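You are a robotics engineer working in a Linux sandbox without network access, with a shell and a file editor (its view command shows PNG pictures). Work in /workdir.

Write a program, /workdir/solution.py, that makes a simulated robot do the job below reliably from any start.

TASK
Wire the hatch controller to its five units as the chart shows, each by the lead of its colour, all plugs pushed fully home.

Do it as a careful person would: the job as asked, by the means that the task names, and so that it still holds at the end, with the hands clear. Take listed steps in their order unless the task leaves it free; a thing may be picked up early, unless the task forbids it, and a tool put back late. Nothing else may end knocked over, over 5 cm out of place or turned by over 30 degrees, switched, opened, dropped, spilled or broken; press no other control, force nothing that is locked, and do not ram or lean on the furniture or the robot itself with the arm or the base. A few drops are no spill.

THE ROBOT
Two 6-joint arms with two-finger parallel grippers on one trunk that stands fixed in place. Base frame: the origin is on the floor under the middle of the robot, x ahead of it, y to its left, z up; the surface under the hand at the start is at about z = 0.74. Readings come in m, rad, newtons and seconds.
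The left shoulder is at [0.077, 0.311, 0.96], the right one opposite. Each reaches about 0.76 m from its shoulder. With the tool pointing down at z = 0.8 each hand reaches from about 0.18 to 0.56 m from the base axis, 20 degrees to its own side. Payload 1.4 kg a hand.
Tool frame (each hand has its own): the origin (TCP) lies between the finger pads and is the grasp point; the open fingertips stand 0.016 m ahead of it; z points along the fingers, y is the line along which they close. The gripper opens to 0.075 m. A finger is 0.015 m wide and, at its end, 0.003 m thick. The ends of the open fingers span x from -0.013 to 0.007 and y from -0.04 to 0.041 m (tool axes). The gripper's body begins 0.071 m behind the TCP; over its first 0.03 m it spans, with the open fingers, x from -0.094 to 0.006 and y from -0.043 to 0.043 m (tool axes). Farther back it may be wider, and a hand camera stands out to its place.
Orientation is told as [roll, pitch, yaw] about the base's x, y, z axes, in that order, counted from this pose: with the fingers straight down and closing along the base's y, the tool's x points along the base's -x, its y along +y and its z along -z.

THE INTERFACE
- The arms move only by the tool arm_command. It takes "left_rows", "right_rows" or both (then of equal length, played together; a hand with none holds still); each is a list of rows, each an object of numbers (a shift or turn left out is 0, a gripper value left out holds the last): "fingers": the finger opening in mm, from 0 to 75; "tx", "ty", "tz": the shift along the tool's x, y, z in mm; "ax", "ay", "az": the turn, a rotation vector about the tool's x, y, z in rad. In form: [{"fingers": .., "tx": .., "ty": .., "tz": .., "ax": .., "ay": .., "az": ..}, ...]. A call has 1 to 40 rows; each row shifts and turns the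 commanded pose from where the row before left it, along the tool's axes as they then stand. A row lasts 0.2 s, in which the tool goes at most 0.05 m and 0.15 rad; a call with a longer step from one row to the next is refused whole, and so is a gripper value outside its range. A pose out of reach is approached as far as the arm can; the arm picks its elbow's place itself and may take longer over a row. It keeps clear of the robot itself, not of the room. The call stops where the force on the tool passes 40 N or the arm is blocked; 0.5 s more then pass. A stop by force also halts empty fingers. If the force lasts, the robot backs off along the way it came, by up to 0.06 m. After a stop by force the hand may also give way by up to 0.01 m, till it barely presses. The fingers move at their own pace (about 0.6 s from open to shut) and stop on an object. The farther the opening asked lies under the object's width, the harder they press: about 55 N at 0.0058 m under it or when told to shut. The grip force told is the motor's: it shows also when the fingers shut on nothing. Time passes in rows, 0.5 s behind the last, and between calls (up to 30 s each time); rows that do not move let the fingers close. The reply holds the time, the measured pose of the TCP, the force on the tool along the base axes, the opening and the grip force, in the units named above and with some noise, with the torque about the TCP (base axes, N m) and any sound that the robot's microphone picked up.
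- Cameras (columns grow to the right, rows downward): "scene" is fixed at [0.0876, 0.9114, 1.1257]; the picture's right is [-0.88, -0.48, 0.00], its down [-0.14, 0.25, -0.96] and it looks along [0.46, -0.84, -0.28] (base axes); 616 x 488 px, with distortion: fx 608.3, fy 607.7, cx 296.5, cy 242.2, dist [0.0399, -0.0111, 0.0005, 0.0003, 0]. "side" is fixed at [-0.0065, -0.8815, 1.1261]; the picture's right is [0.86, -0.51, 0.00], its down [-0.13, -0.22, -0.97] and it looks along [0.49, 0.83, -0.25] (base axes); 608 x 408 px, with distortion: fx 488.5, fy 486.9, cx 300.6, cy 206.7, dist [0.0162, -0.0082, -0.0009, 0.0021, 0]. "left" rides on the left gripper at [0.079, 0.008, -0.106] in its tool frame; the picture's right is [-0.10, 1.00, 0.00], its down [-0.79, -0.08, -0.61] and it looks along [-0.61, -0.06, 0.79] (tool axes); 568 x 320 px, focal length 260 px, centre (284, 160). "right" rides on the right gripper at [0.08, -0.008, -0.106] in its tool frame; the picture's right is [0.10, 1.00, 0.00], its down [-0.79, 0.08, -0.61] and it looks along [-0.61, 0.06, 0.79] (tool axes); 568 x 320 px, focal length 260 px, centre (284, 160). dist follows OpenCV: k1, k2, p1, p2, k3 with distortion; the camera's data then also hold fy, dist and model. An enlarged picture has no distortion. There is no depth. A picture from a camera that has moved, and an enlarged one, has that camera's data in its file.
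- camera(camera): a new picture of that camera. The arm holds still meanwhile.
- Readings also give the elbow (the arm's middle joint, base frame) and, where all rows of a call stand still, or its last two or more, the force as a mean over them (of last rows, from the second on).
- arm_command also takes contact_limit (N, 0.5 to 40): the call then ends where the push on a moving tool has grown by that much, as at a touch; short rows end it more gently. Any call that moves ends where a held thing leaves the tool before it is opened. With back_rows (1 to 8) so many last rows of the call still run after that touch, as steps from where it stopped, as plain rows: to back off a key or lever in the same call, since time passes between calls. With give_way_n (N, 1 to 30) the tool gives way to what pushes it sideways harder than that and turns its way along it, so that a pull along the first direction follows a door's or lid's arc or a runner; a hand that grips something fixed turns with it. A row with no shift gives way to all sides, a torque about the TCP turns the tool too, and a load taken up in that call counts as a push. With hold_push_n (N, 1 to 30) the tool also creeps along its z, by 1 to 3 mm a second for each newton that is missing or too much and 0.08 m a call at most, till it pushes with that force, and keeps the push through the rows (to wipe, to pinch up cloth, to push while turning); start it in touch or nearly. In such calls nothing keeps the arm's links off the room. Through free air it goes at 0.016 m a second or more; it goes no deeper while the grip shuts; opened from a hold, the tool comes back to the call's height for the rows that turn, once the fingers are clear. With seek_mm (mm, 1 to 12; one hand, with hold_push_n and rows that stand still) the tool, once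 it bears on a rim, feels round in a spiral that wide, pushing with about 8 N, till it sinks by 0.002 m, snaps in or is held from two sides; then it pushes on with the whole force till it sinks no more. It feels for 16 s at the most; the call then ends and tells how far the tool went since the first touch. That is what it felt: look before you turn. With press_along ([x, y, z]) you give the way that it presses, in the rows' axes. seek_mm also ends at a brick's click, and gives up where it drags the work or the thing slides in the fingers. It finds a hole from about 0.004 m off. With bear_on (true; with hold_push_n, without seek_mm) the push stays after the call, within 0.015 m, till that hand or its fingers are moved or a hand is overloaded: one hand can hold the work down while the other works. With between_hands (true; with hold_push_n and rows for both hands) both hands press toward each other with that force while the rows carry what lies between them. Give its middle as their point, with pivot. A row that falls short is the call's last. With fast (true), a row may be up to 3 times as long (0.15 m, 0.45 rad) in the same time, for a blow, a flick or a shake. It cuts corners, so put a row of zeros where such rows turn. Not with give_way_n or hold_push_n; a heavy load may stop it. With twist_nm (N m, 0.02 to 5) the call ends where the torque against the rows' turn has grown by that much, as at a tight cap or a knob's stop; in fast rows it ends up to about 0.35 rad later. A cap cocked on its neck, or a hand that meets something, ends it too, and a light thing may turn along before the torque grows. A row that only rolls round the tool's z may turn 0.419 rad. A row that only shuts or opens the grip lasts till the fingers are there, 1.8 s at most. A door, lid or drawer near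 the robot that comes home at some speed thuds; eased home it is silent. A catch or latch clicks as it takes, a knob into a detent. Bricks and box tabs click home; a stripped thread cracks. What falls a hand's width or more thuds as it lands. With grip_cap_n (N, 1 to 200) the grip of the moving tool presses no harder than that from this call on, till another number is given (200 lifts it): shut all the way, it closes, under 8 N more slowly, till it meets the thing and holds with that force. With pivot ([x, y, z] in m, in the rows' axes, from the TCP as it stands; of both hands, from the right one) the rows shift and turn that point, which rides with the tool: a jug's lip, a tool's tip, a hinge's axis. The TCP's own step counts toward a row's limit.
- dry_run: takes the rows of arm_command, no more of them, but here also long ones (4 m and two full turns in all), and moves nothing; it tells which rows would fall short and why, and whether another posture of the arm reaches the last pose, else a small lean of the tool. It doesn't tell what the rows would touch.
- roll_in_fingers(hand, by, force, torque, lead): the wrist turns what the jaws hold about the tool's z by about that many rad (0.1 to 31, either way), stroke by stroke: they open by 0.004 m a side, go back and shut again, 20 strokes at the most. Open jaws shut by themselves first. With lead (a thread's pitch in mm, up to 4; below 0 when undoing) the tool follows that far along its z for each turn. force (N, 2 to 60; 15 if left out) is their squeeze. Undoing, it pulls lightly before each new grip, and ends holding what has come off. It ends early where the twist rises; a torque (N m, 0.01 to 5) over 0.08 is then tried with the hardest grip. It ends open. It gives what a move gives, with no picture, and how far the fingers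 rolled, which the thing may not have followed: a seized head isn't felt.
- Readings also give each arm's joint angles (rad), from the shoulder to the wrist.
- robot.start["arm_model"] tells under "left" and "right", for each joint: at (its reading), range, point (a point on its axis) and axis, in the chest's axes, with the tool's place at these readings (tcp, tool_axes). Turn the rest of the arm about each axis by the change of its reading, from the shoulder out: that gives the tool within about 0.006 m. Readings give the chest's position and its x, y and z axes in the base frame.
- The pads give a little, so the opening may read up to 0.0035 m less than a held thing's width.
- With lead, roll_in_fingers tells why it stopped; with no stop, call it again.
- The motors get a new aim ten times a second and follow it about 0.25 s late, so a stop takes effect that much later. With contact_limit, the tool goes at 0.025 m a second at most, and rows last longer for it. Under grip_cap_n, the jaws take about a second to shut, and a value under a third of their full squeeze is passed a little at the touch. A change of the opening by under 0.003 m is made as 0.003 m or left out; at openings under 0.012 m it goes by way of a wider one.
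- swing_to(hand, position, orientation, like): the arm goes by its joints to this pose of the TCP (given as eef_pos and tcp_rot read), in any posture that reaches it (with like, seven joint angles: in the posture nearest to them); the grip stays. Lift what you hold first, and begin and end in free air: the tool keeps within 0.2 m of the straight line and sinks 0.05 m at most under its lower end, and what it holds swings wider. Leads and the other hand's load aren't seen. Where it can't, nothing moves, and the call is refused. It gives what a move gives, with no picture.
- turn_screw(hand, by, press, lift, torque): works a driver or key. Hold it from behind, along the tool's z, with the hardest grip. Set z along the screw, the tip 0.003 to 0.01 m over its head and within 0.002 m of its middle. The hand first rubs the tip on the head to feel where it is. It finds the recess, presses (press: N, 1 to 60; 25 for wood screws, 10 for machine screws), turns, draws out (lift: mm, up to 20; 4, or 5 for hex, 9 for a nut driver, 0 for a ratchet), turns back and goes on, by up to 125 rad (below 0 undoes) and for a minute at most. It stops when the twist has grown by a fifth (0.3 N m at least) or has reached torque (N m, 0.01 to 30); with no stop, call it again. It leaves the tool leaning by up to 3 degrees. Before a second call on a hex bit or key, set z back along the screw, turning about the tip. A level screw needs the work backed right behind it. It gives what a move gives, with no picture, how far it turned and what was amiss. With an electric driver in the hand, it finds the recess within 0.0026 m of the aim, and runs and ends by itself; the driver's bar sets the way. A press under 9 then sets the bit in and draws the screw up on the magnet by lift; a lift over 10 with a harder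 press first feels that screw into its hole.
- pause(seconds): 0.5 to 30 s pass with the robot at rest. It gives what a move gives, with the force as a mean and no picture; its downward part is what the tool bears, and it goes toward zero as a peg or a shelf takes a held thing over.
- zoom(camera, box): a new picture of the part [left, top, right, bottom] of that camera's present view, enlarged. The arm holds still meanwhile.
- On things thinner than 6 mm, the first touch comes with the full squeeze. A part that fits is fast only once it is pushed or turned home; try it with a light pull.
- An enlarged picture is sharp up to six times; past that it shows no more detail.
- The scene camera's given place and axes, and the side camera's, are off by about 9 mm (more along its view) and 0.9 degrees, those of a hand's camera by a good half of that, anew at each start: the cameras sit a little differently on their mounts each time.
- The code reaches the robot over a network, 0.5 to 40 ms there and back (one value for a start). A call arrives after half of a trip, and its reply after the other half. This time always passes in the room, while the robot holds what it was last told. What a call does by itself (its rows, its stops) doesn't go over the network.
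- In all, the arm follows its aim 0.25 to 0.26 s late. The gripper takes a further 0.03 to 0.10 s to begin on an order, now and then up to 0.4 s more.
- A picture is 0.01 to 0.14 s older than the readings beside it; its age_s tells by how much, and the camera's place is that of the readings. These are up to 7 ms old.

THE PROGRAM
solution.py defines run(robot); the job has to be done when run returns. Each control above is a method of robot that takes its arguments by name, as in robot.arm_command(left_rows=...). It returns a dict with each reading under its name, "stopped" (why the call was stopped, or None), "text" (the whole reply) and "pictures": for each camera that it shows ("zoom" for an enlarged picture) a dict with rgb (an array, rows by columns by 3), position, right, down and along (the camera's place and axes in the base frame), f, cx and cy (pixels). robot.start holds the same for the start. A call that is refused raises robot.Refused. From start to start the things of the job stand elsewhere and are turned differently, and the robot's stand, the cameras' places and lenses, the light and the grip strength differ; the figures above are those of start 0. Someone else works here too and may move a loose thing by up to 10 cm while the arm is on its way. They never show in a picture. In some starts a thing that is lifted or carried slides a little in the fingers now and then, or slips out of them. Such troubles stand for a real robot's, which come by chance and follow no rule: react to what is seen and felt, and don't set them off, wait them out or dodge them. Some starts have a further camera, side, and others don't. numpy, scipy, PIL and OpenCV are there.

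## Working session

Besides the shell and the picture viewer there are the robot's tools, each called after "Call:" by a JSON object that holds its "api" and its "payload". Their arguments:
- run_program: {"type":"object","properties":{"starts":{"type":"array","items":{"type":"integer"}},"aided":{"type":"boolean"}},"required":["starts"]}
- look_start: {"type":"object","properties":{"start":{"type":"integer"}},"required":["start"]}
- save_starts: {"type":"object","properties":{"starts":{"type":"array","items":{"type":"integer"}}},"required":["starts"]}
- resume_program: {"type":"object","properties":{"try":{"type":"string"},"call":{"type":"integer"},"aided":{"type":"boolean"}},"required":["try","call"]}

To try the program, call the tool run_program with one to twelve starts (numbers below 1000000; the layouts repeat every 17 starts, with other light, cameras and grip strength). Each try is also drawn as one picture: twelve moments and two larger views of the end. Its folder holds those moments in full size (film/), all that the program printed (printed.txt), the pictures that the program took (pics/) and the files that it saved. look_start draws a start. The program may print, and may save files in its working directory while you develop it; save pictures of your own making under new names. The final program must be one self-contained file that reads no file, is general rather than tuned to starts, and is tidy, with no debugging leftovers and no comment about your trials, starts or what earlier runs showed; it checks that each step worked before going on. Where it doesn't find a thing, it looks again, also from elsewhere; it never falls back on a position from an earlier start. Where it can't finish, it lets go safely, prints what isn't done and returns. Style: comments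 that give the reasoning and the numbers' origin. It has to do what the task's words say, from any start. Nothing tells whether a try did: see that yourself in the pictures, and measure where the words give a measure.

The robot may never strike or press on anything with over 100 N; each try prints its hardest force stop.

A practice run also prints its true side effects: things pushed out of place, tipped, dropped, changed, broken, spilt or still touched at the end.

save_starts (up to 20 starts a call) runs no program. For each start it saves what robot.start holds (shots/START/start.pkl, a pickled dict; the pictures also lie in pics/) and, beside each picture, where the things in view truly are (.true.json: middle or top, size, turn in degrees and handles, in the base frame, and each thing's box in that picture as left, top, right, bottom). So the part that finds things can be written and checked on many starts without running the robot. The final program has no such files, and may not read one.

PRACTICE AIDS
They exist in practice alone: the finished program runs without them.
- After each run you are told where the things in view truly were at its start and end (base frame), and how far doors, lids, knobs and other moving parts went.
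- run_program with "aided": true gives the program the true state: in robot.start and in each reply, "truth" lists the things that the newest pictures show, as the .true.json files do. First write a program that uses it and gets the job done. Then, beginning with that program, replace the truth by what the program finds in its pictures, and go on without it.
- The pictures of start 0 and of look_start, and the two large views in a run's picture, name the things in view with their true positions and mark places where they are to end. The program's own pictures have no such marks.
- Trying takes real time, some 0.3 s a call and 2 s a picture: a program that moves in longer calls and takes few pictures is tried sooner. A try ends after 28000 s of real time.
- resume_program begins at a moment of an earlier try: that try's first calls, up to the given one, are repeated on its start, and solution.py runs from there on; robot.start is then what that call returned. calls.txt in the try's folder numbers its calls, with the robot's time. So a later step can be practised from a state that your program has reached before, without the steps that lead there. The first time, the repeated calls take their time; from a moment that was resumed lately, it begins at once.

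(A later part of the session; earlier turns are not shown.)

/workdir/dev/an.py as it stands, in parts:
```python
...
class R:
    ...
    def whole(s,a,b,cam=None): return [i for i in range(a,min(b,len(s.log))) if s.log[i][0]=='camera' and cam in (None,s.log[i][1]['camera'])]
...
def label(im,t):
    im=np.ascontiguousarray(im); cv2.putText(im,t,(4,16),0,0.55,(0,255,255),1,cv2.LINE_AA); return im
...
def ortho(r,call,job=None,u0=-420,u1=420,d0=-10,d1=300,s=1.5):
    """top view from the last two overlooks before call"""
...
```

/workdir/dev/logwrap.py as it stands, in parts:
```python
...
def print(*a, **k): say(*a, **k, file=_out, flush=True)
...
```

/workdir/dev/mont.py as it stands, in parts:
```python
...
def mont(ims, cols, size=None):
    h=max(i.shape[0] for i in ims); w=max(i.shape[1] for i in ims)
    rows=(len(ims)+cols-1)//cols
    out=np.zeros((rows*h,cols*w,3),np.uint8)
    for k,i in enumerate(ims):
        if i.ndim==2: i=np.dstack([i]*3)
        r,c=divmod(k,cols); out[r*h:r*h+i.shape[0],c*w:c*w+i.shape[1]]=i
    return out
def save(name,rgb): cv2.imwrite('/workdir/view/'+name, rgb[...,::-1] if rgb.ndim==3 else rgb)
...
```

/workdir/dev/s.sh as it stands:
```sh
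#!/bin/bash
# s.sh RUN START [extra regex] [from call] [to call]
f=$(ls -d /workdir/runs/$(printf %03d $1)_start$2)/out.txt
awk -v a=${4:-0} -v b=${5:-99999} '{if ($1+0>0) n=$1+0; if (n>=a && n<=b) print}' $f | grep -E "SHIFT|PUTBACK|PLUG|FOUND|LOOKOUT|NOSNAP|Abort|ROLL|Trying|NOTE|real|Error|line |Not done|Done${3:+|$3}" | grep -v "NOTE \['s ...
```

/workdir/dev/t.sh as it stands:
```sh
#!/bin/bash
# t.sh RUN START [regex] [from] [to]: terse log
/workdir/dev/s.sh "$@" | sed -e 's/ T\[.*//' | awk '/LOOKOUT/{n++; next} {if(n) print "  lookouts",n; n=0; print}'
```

```bash
cd /workdir && grep -n -A12 "^def unrolled" parts/10_geometry.py; sed -n '/^class Chain/,/^class Shot/p' parts/10_geometry.py; dev/t.sh 24 115 . 649 694 | cut -c1-120;  dev/t.sh 24 129 'FOUND|PLUG|SHIFT|gaps|Trying|width|seated|push|NOTE' 560 1020 | cut -c1-120
```

```text
65:def unrolled(t):
66-    """The pose turned about its x axis till its y axis is level."""
67-    return t @ pose(axes=turn((-np.arctan2(t[2, 1], t[2, 2]), 0, 0)))
68-
69-
70-class Chain:
71-    """Kinematics of one arm, from the arm_model of the start readings."""
72-
73-    JOINTS = [0, 1, 3, 4, 5, 6]   # the third of the seven readings is a locked joint
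74-    STRAIGHT = np.array([0, 0, 90, 0, 90, 0]) * DEG   # the upper arm upright, forearm and fingers ahead
75-
76-    def __init__(self, start, side):
77-        model = start["arm_model"][side]
class Chain:
    """Kinematics of one arm, from the arm_model of the start readings."""

    JOINTS = [0, 1, 3, 4, 5, 6]   # the third of the seven readings is a locked joint
    STRAIGHT = np.array([0, 0, 90, 0, 90, 0]) * DEG   # the upper arm upright, forearm and fingers ahead

    def __init__(self, start, side):
        model = start["arm_model"][side]
        chest = pose(start["chest position"], np.transpose(start["chest axes"]))
        self.home = np.array(model["at"])[self.JOINTS]
        self.low, self.high = np.array(model["range"])[self.JOINTS].T
        self.points = carry(chest, model["point"])[self.JOINTS]
        axes = np.array(model["axis"])[self.JOINTS] @ chest[:3, :3].T
        self.axes = axes / norm(axes)[:, None]
        self.skews = skew(self.axes)
        tool_axes = turn(turn_vector(np.transpose(model["tool_axes"])))
        self.tool = chest @ pose(model["tcp"], tool_axes)

    def links(self, q):
        """Tool pose, and a point on and the direction of each joint axis."""
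        by = (q - self.home)[:, None, None]
        turns = np.eye(3) + np.sin(by) * self.skews + (1 - np.cos(by)) * self.skews @ self.skews
        axes, shift = np.eye(3), np.zeros(3)
        points, directions = np.empty((6, 3)), np.empty((6, 3))
        for i in range(6):
            points[i], directions[i] = axes @ self.points[i] + shift, axes @ self.axes[i]
            axes = axes @ turns[i]
            shift = points[i] - axes @ self.points[i]
        return pose(shift, axes) @ self.tool, points, directions

    def forward(self, q):
        return self.links(q)[0]

    def postures(self, tools):
        """Angles, elbow up, for many tool poses at once, and the length of arm that each leaves unused.

        The base turns the arm's plane, three joints pitch in that plane, then the hand yaws and rolls.
        """
        straight, (base, shoulder, elbow, wrist, knuckle, _), axes = self.links(self.STRAIGHT)
        centre = np.r_[knuckle[0], wrist[1:]]   # where the last two axes cross
        upper, fore, hand = norm(np.diff([shoulder, elbow, wrist, centre], axis=0))
        moves = tools @ inverse(straight)
        target = (moves @ np.r_[centre, 1])[..., :3] - base
        bearing = np.arctan2(target[..., 1], target[..., 0])
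        level = (moves[..., 0, :] + 1j * moves[..., 1, :]) * np.exp(-1j * bearing)[..., None]
        pitch = np.arctan2(-moves[..., 2, 0], level.real[..., 0])
        yaw = np.arcsin(np.clip(level.imag[..., 0], -1, 1))
        roll = np.arctan2(-level.imag[..., 2], level.imag[..., 1])
        out = norm(target[..., :2]) - (shoulder - base)[0] - hand * np.cos(pitch)
        up = target[..., 2] - (shoulder - base)[2] + hand * np.sin(pitch)
        span = np.hypot(out, up)
        at_shoulder, at_wrist = (np.arccos(np.clip((span ** 2 + near ** 2 - far ** 2) / (2 * span * near), -1, 1))
                                 for near, far in ((upper, fore), (fore, upper)))
        lean, bend = np.arctan2(out, up) - at_shoulder, at_shoulder + at_wrist + np.arcsin((wrist - elbow)[2] / fore)
        angles = (bearing * axes[0, 2], lean, bend, np.pi / 2 + pitch - lean - bend,
                  np.pi / 2 + yaw * axes[4, 2], roll * axes[5, 0])
        return np.stack(angles, axis=-1), upper + fore - span

    def solve(self, target, q, limits=(-np.inf, np.inf)):
        """Damped Newton steps from q; gives the angles and how far they miss (m)."""
        lever = 0.3   # weighs a turn as the shift that it gives at a forearm's length
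        for _ in range(40):
            tool, points, axes = self.links(q)
            miss = np.r_[target[:3, 3] - tool[:3, 3],
                         lever * turn_vector(target[:3, :3] @ tool[:3, :3].T)]
            if norm(miss) < 1e-5:
                break
            jac = np.vstack([np.cross(axes, tool[:3, 3] - points).T, lever * axes.T])
            step = np.linalg.solve(jac.T @ jac + 1e-4 * np.eye(6), jac.T @ miss)
            moved = np.clip(q + step * min(1.0, 0.5 / np.abs(step).max()), *limits)
            if norm(moved - q) < 1e-5:
                break
            q = moved
        return q, float(norm(miss))


class Shot:
 649 465 FOUND yellow (d160 u-219 113°)0.93 
 649 465 PLUG port 5 yellow right (d160 u-219 113°) F35 b16 
 653 472 close yellow 0.85 106 [ 5.48 -1.02 2.45 0.39 -0.31 -0.26] #75
 653 472 recognise yellow [0.34 0.21 0.75] 0.85 0.85 106 #76
 653 472 recognise yellow [0.33 0.22 0.75] 0.85 0.85 106 #77
 653 472 hold F35 b16 {14: 0.31, 16: 0.33, 19: 0.35, 22: 0.34} 
 656 475 close yellow 0.83 101 [ 0.84 -0.81 0.83 0.17 -0.2 -0.32] #78
 656 475 recognise yellow [0.34 0.22 0.75] 0.83 0.83 101 #79
 656 475 recognise yellow [0.33 0.23 0.75] 0.83 0.83 101 #80
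 656 475 gaps 39.00 1.00 
 660 482 close yellow 0.79 98 [-6.63 1.03 -0.11 0.33 2.52 5.58] #81
 660 482 recognise yellow [0.32 0.21 0.75] 0.91 0.91 80 #82
 ! the fingers get no clean hold of the yellow plug.
 670 490 recognise yellow [0.34 0.18 0.75] 0.97 0.97 97 #83
 675 490 FOUND yellow (d175 u-211 -61°)1.00 
 675 490 PLUG port 5 yellow left (d175 u-211 -61°) F35 b16 
 680 495 close yellow 0.94 82 [-24.06 -1.44 -3.18 -1.25 1.19 179.84] #84
 ! the fingers get no clean hold of the yellow plug.
 689 500 recognise yellow [0.33 0.18 0.75] 0.98 0.98 98 #85
 694 500 FOUND yellow (d174 u-207 118°)1.00 
 694 500 SHIFT yellow left (d174 u-207 118°) -> (d105 u80 20°) 0.012 B0 b14 
  lookouts 3
 597 449 FOUND red (d-130 u322 -167°)1.00 (d-118 u264 -166°)1.00 
 597 449 SHIFT red right (d-130 u322 -167°) -> (d120 u20 130°) 0.368 B20 b14 
 ! the fingers get no clean hold of the red plug.
  lookouts 3
 640 480 FOUND red (d-130 u320 -167°)1.00 (d-119 u264 -167°)1.00 
 640 480 SHIFT red right (d-130 u320 -167°) -> (d120 u20 130°) 0.369 B20 b14 skew12 
 647 488 gaps 39.00 39.00 
 652 495 width -1.40 
 677 528 FOUND red (d112 u26 88°)0.81 (d112 u340 -39°)1.00 
 677 528 PLUG MOTOR red left (d112 u26 88°) F35 b16 skew-36 
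 685 535 gaps 21.00 5.00 
 694 542 gaps 21.00 3.00 
 ! a pose is out of reach.
 709 549 FOUND red (d119 u18 76°)1.00 (d112 u340 -39°)1.00 
 709 549 PLUG MOTOR red left (d119 u18 76°) F35 b16 skew-24 
 717 556 gaps 21.00 3.00 
 726 562 gaps 15.00 3.00 
 735 568 gaps 11.00 3.00 
 747 578 width -1.10 
 767 596 push 24 0.00 snap 
 773 600 seated MOTOR [ 0.15 0.02 -0.2 -0.07 0.85 -0.09] 1.00 108 #84
 788 605 FOUND red (d155 u166 -77°)1.00 
 788 605 PLUG port 1 red left (d155 u166 -77°) F35 b16 
 796 612 gaps 1.00 39.00 
 805 618 gaps 17.00 39.00 
 810 625 width -1.80 
 831 647 push 24 0.00 snap 
 837 650 seated port 1 [ 0.26 -0.01 -0.13 -0.06 -0.02 0.23] 1.00 110 #92
 844 658 seated port 4 [ 0.14 0.04 -0.18 0.13 0.4 -0.24] 1.00 163 #93
 845 658 seated LAMP [ 0.07 -0.58 -0.23 -0.02 -0.03 0.09] 0.50 15 #94
 846 658 seated port 3 [ 0.1 0.14 0.04 0.12 0.12 -0.32] 0.97 139 #95
 847 658 seated SENSOR [-0.06 -0.3 -0.13 -0.03 0.07 0.04] 1.00 60 #96
 848 658 seated port 2 [ 0.28 -0.02 -0.23 -0.14 0.19 -0.19] 1.00 133 #97
 849 658 seated MOTOR [-0.11 -0.14 -0.05 -0.01 0.12 0. ] 1.00 87 #98
 850 658 seated port 1 [ 0.25 -0.05 -0.23 0.12 0.1 0.13] 1.00 117 #99
 857 666 seated READER [ 0.34 -0.09 -0.13 -0.08 0.39 -0.1 ] 1.00 118 #100
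 858 666 seated SCREEN [-1.47 0.22 -0.27 0.39 1.46 -5.88] 1.00 151 #101
 859 666 seated port 5 [-0.3 -0.07 -0.28 0.07 1.68 -3.49] 1.00 166 #102
 866 673 seated LAMP [ 0.07 -0.35 0.03 0.13 -0.19 0.73] 0.81 62 #103
 873 679 seated SCREEN [-1.85 0.79 0.29 -0.33 1.65 -5.03] 1.00 176 #104
 880 686 seated SCREEN [-1.47 0.6 -0.2 0.25 -1.36 -4.52] 1.00 93 #105
 890 700 width -0.70 
 893 704 NOSNAP 24 0.30 
 898 708 NOSNAP 28 0.26 
 903 712 NOSNAP 32 0.19 
 909 715 seated SCREEN [ 0.63 -0.16 -0.17 1.83 1.24 -0.33] 1.00 128 #106
 918 725 seated port 4 [ 0.04 0.04 -0.14 -0.04 0.38 -0.21] 1.00 162 #107
 919 725 seated LAMP [ 0.2 -0.45 -0.19 -0.01 0. 0.05] 0.44 11 #108
 920 725 seated port 3 [ 0.05 0.14 0.07 -0.1 0.1 -0.39] 0.98 140 #109
 921 725 seated SENSOR [ 0.02 -0.21 -0.11 -0.04 0.08 0.02] 1.00 58 #110
 922 725 seated port 2 [ 0.27 0.02 -0.22 -0.18 0.15 -0.21] 1.00 133 #111
 923 725 seated MOTOR [-0.06 -0.08 -0.04 0.01 0.14 -0.07] 1.00 86 #112
 924 725 seated port 1 [ 0.25 0. -0.22 0.06 0.06 0.07] 1.00 116 #113
 931 732 seated READER [ 0.4 -0.14 0. 0.34 0.9 -0.23] 1.00 129 #114
 932 732 seated SCREEN [ 0.8 -0.08 -0.27 1.91 0.41 -0.36] 1.00 154 #115
 933 732 seated port 5 [-0.69 0.53 0.19 -0.04 1.47 -3.47] 1.00 167 #116
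 940 740 seated LAMP [ 0.16 -0.37 0.02 0.11 -0.24 0.78] 0.88 56 #117
 947 746 seated port 5 [0. 0. 0. 0. 0. 0.] 0.00 0 #118
 954 754 seated port 5 [-0.79 0.35 0.05 0.05 0.45 -4.04] 1.00 121 #119
 964 768 width -1.00 
 967 771 NOSNAP 24 -0.34 
 970 775 NOSNAP 28 -0.25 
 975 779 NOSNAP 32 -0.44 
 981 782 seated port 5 [ 0.72 -0.12 -0.18 1.23 1.74 -0.23] 1.00 127 #120
 990 792 seated port 4 [ 0.08 -0.01 -0.13 -0.03 0.3 -0.2 ] 1.00 162 #121
 991 792 seated LAMP [ 0.19 -0.51 -0.21 -0.01 -0.02 0.06] 0.53 16 #122
 992 792 seated port 3 [ 0.05 0.11 0.07 -0.1 0.05 -0.38] 0.97 138 #123
 993 792 seated SENSOR [ 0.01 -0.25 -0.13 -0.03 0.1 0.03] 1.00 62 #124
 994 792 seated port 2 [ 0.27 -0.03 -0.22 -0.14 0.18 -0.24] 1.00 134 #125
 995 792 seated MOTOR [-0.07 -0.11 -0.05 -0.01 0.13 -0.05] 1.00 88 #126
 996 792 seated port 1 [ 0.24 -0.04 -0.21 0.08 0.04 0.1 ] 1.00 119 #127
1003 800 seated READER [ 0.29 -0.03 -0.03 0.28 0.72 -0.16] 1.00 120 #128
1004 800 seated SCREEN [ 0.52 -0.1 -0.3 1.89 0.39 -0.3 ] 1.00 154 #129
1005 800 seated port 5 [ 0.34 0.06 -0.18 0.6 1.56 -0.3 ] 1.00 163 #130
1012 807 seated LAMP [ 0.15 -0.28 0.06 -0.05 -0.18 0.74] 0.87 59 #131
Done: all ten plugs are seen to be home.
real 1104 cpu 63
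```

```bash
cd /workdir && dev/py <<'E'
import re
ims=[]
for st in (115,117,120,121,125,128,129,145):
    r=R(24,st)
    L=[l for l in open(r.dir+'/out.txt') if re.search(r'FOUND (yellow|red) \([^(]*$', l.split(' T[')[0])]
    for col in ('yellow','red'):
        c=[int(l.split()[0]) for l in L if col in l][0]
        ims.append(label(ortho(r,c,u0=-400,u1=400,d1=260,s=1.9),f'      {st} {col}'))
save('a.png',mont(ims,4))
E
```

```text
(no output)
```

View /workdir/view/a.png

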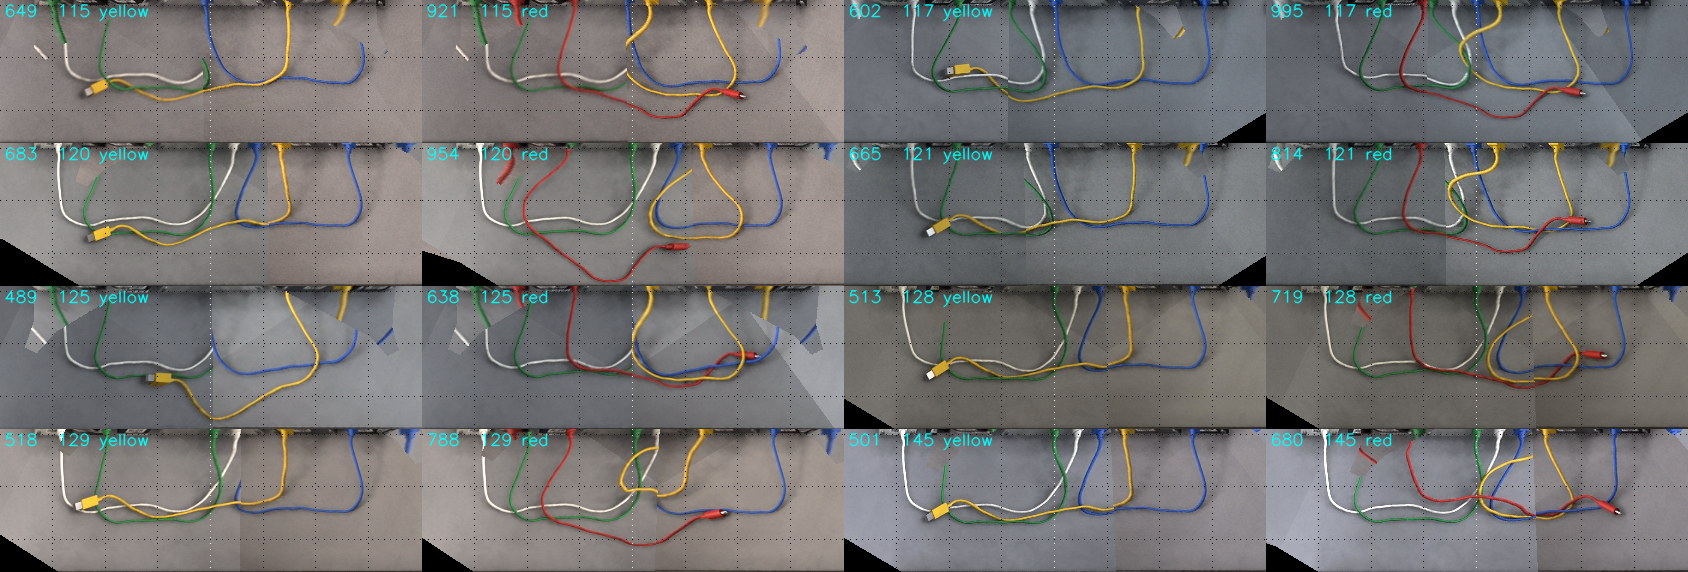

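```bash
cd /workdir && dev/t.sh 24 129 'FOUND|PLUG|SHIFT|gaps|Trying|width|push|NOTE' 400 600 | cut -c1-120; dev/py <<'E'
r=R(24,129)
ii=r.whole(530,790)
print([(i,r.log[i][1]['camera'][0]) for i in ii])
E
```

```text
 409 292 push 24 0.00 snap 
 430 299 FOUND yellow (d-56 u-428 -173°)0.83 (d-61 u-369 -173°)0.98 
 430 299 SHIFT yellow left (d-56 u-428 -173°) -> (d105 u110 -120°) 0.061 B0 b14 
 437 307 gaps 39.00 39.00 
 440 311 width -1.00 
 466 344 FOUND yellow (d114 u-289 86°)1.00 (d110 u115 -89°)0.98 
 466 344 PLUG SCREEN yellow left (d110 u115 -89°) F35 b16 
 474 352 gaps 39.00 23.00 
 477 356 width -1.00 
 497 375 push 24 0.00 snap 
 518 385 FOUND yellow (d132 u-237 107°)0.92 
 518 385 PLUG port 5 yellow left (d132 u-237 107°) F35 b16 skew-12 
 527 394 gaps 39.00 39.00 
 530 399 width -1.00 
 551 421 push 24 0.00 snap 
  lookouts 3
 597 449 FOUND red (d-130 u322 -167°)1.00 (d-118 u264 -166°)1.00 
 597 449 SHIFT red right (d-130 u322 -167°) -> (d120 u20 130°) 0.368 B20 b14 
[(534, 'l'), (538, 'l'), (541, 'l'), (545, 'l'), (548, 'l'), (554, 'l'), (560, 'l'), (565, 'r'), (572, 'l'), (578, 'l'), (588, 'r'), (599, 'r'), (604, 'l'), (609, 'r'), (616, 'l'), (622, 'l'), (632, 'r'), (642, 'r'), (645, 'r'), (657, 'r'), (665, 'l'), (671, 'r'), (678, 'l'), (682, 'l'), (687, 'l'), (691, 'l'), (698, 'l'), (703, 'r'), (710, 'l'), (714, 'l'), (719, 'l'), (723, 'l'), (728, 'l'), (732, 'l'), (737, 'l'), (741, 'l'), (750, 'l'), (754, 'l'), (757, 'l'), (761, 'l'), (764, 'l'), (770, 'l'), (776, 'l'), (782, 'r'), (789, 'l')]
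```

```bash
cd /workdir && dev/py <<'E'
r=R(24,129)
print([(i,r.log[i][0],len(r.log[i][1].get('left_rows',[])),r.log[i][2].get('left_eef_pos')) for i in range(529,535)])
ims=[label(r.im(i),str(i)) for i in (534,560,565,657,665,671,682,737,782)]
save('a.png',mont(ims,3))
E
```

```text
[(529, 'arm_command', 1, [0.3194, 0.2848, 0.766]), (530, 'arm_command', 5, [0.3208, 0.2836, 0.8234]), (531, 'arm_command', 22, [0.352, -0.1069, 0.8318]), (532, 'arm_command', 5, [0.382, -0.0402, 0.8282]), (533, 'arm_command', 4, [0.383, -0.0395, 0.797]), (534, 'camera', 0, None)]
```

View /workdir/view/a.png

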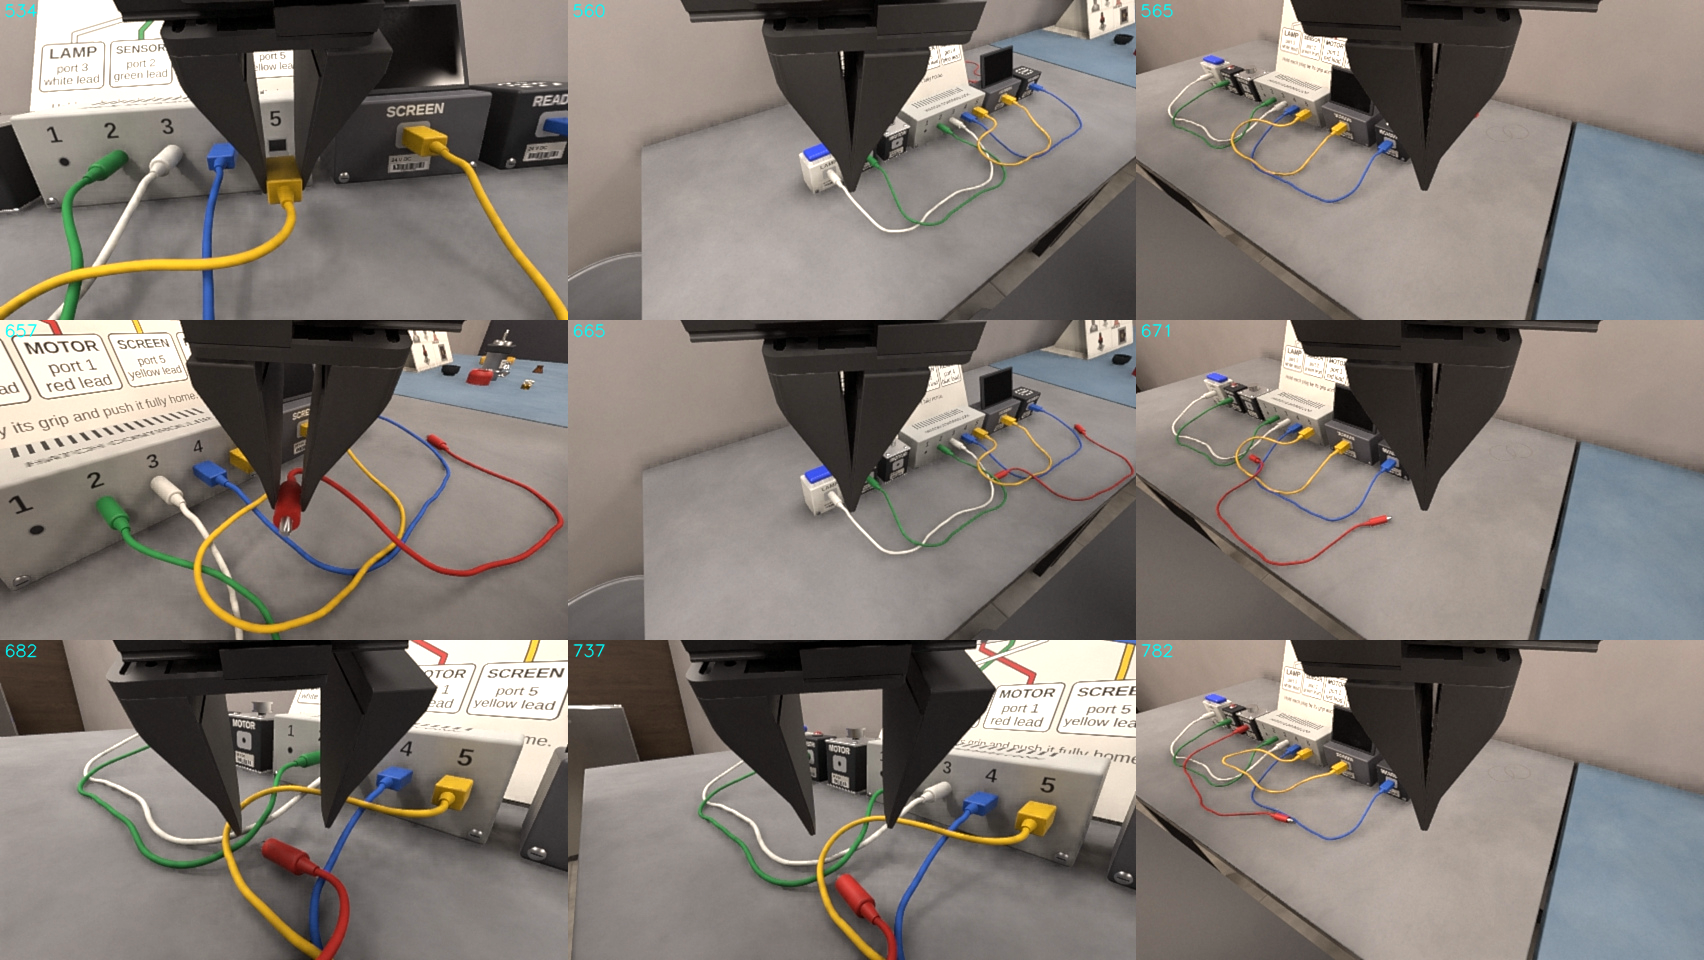

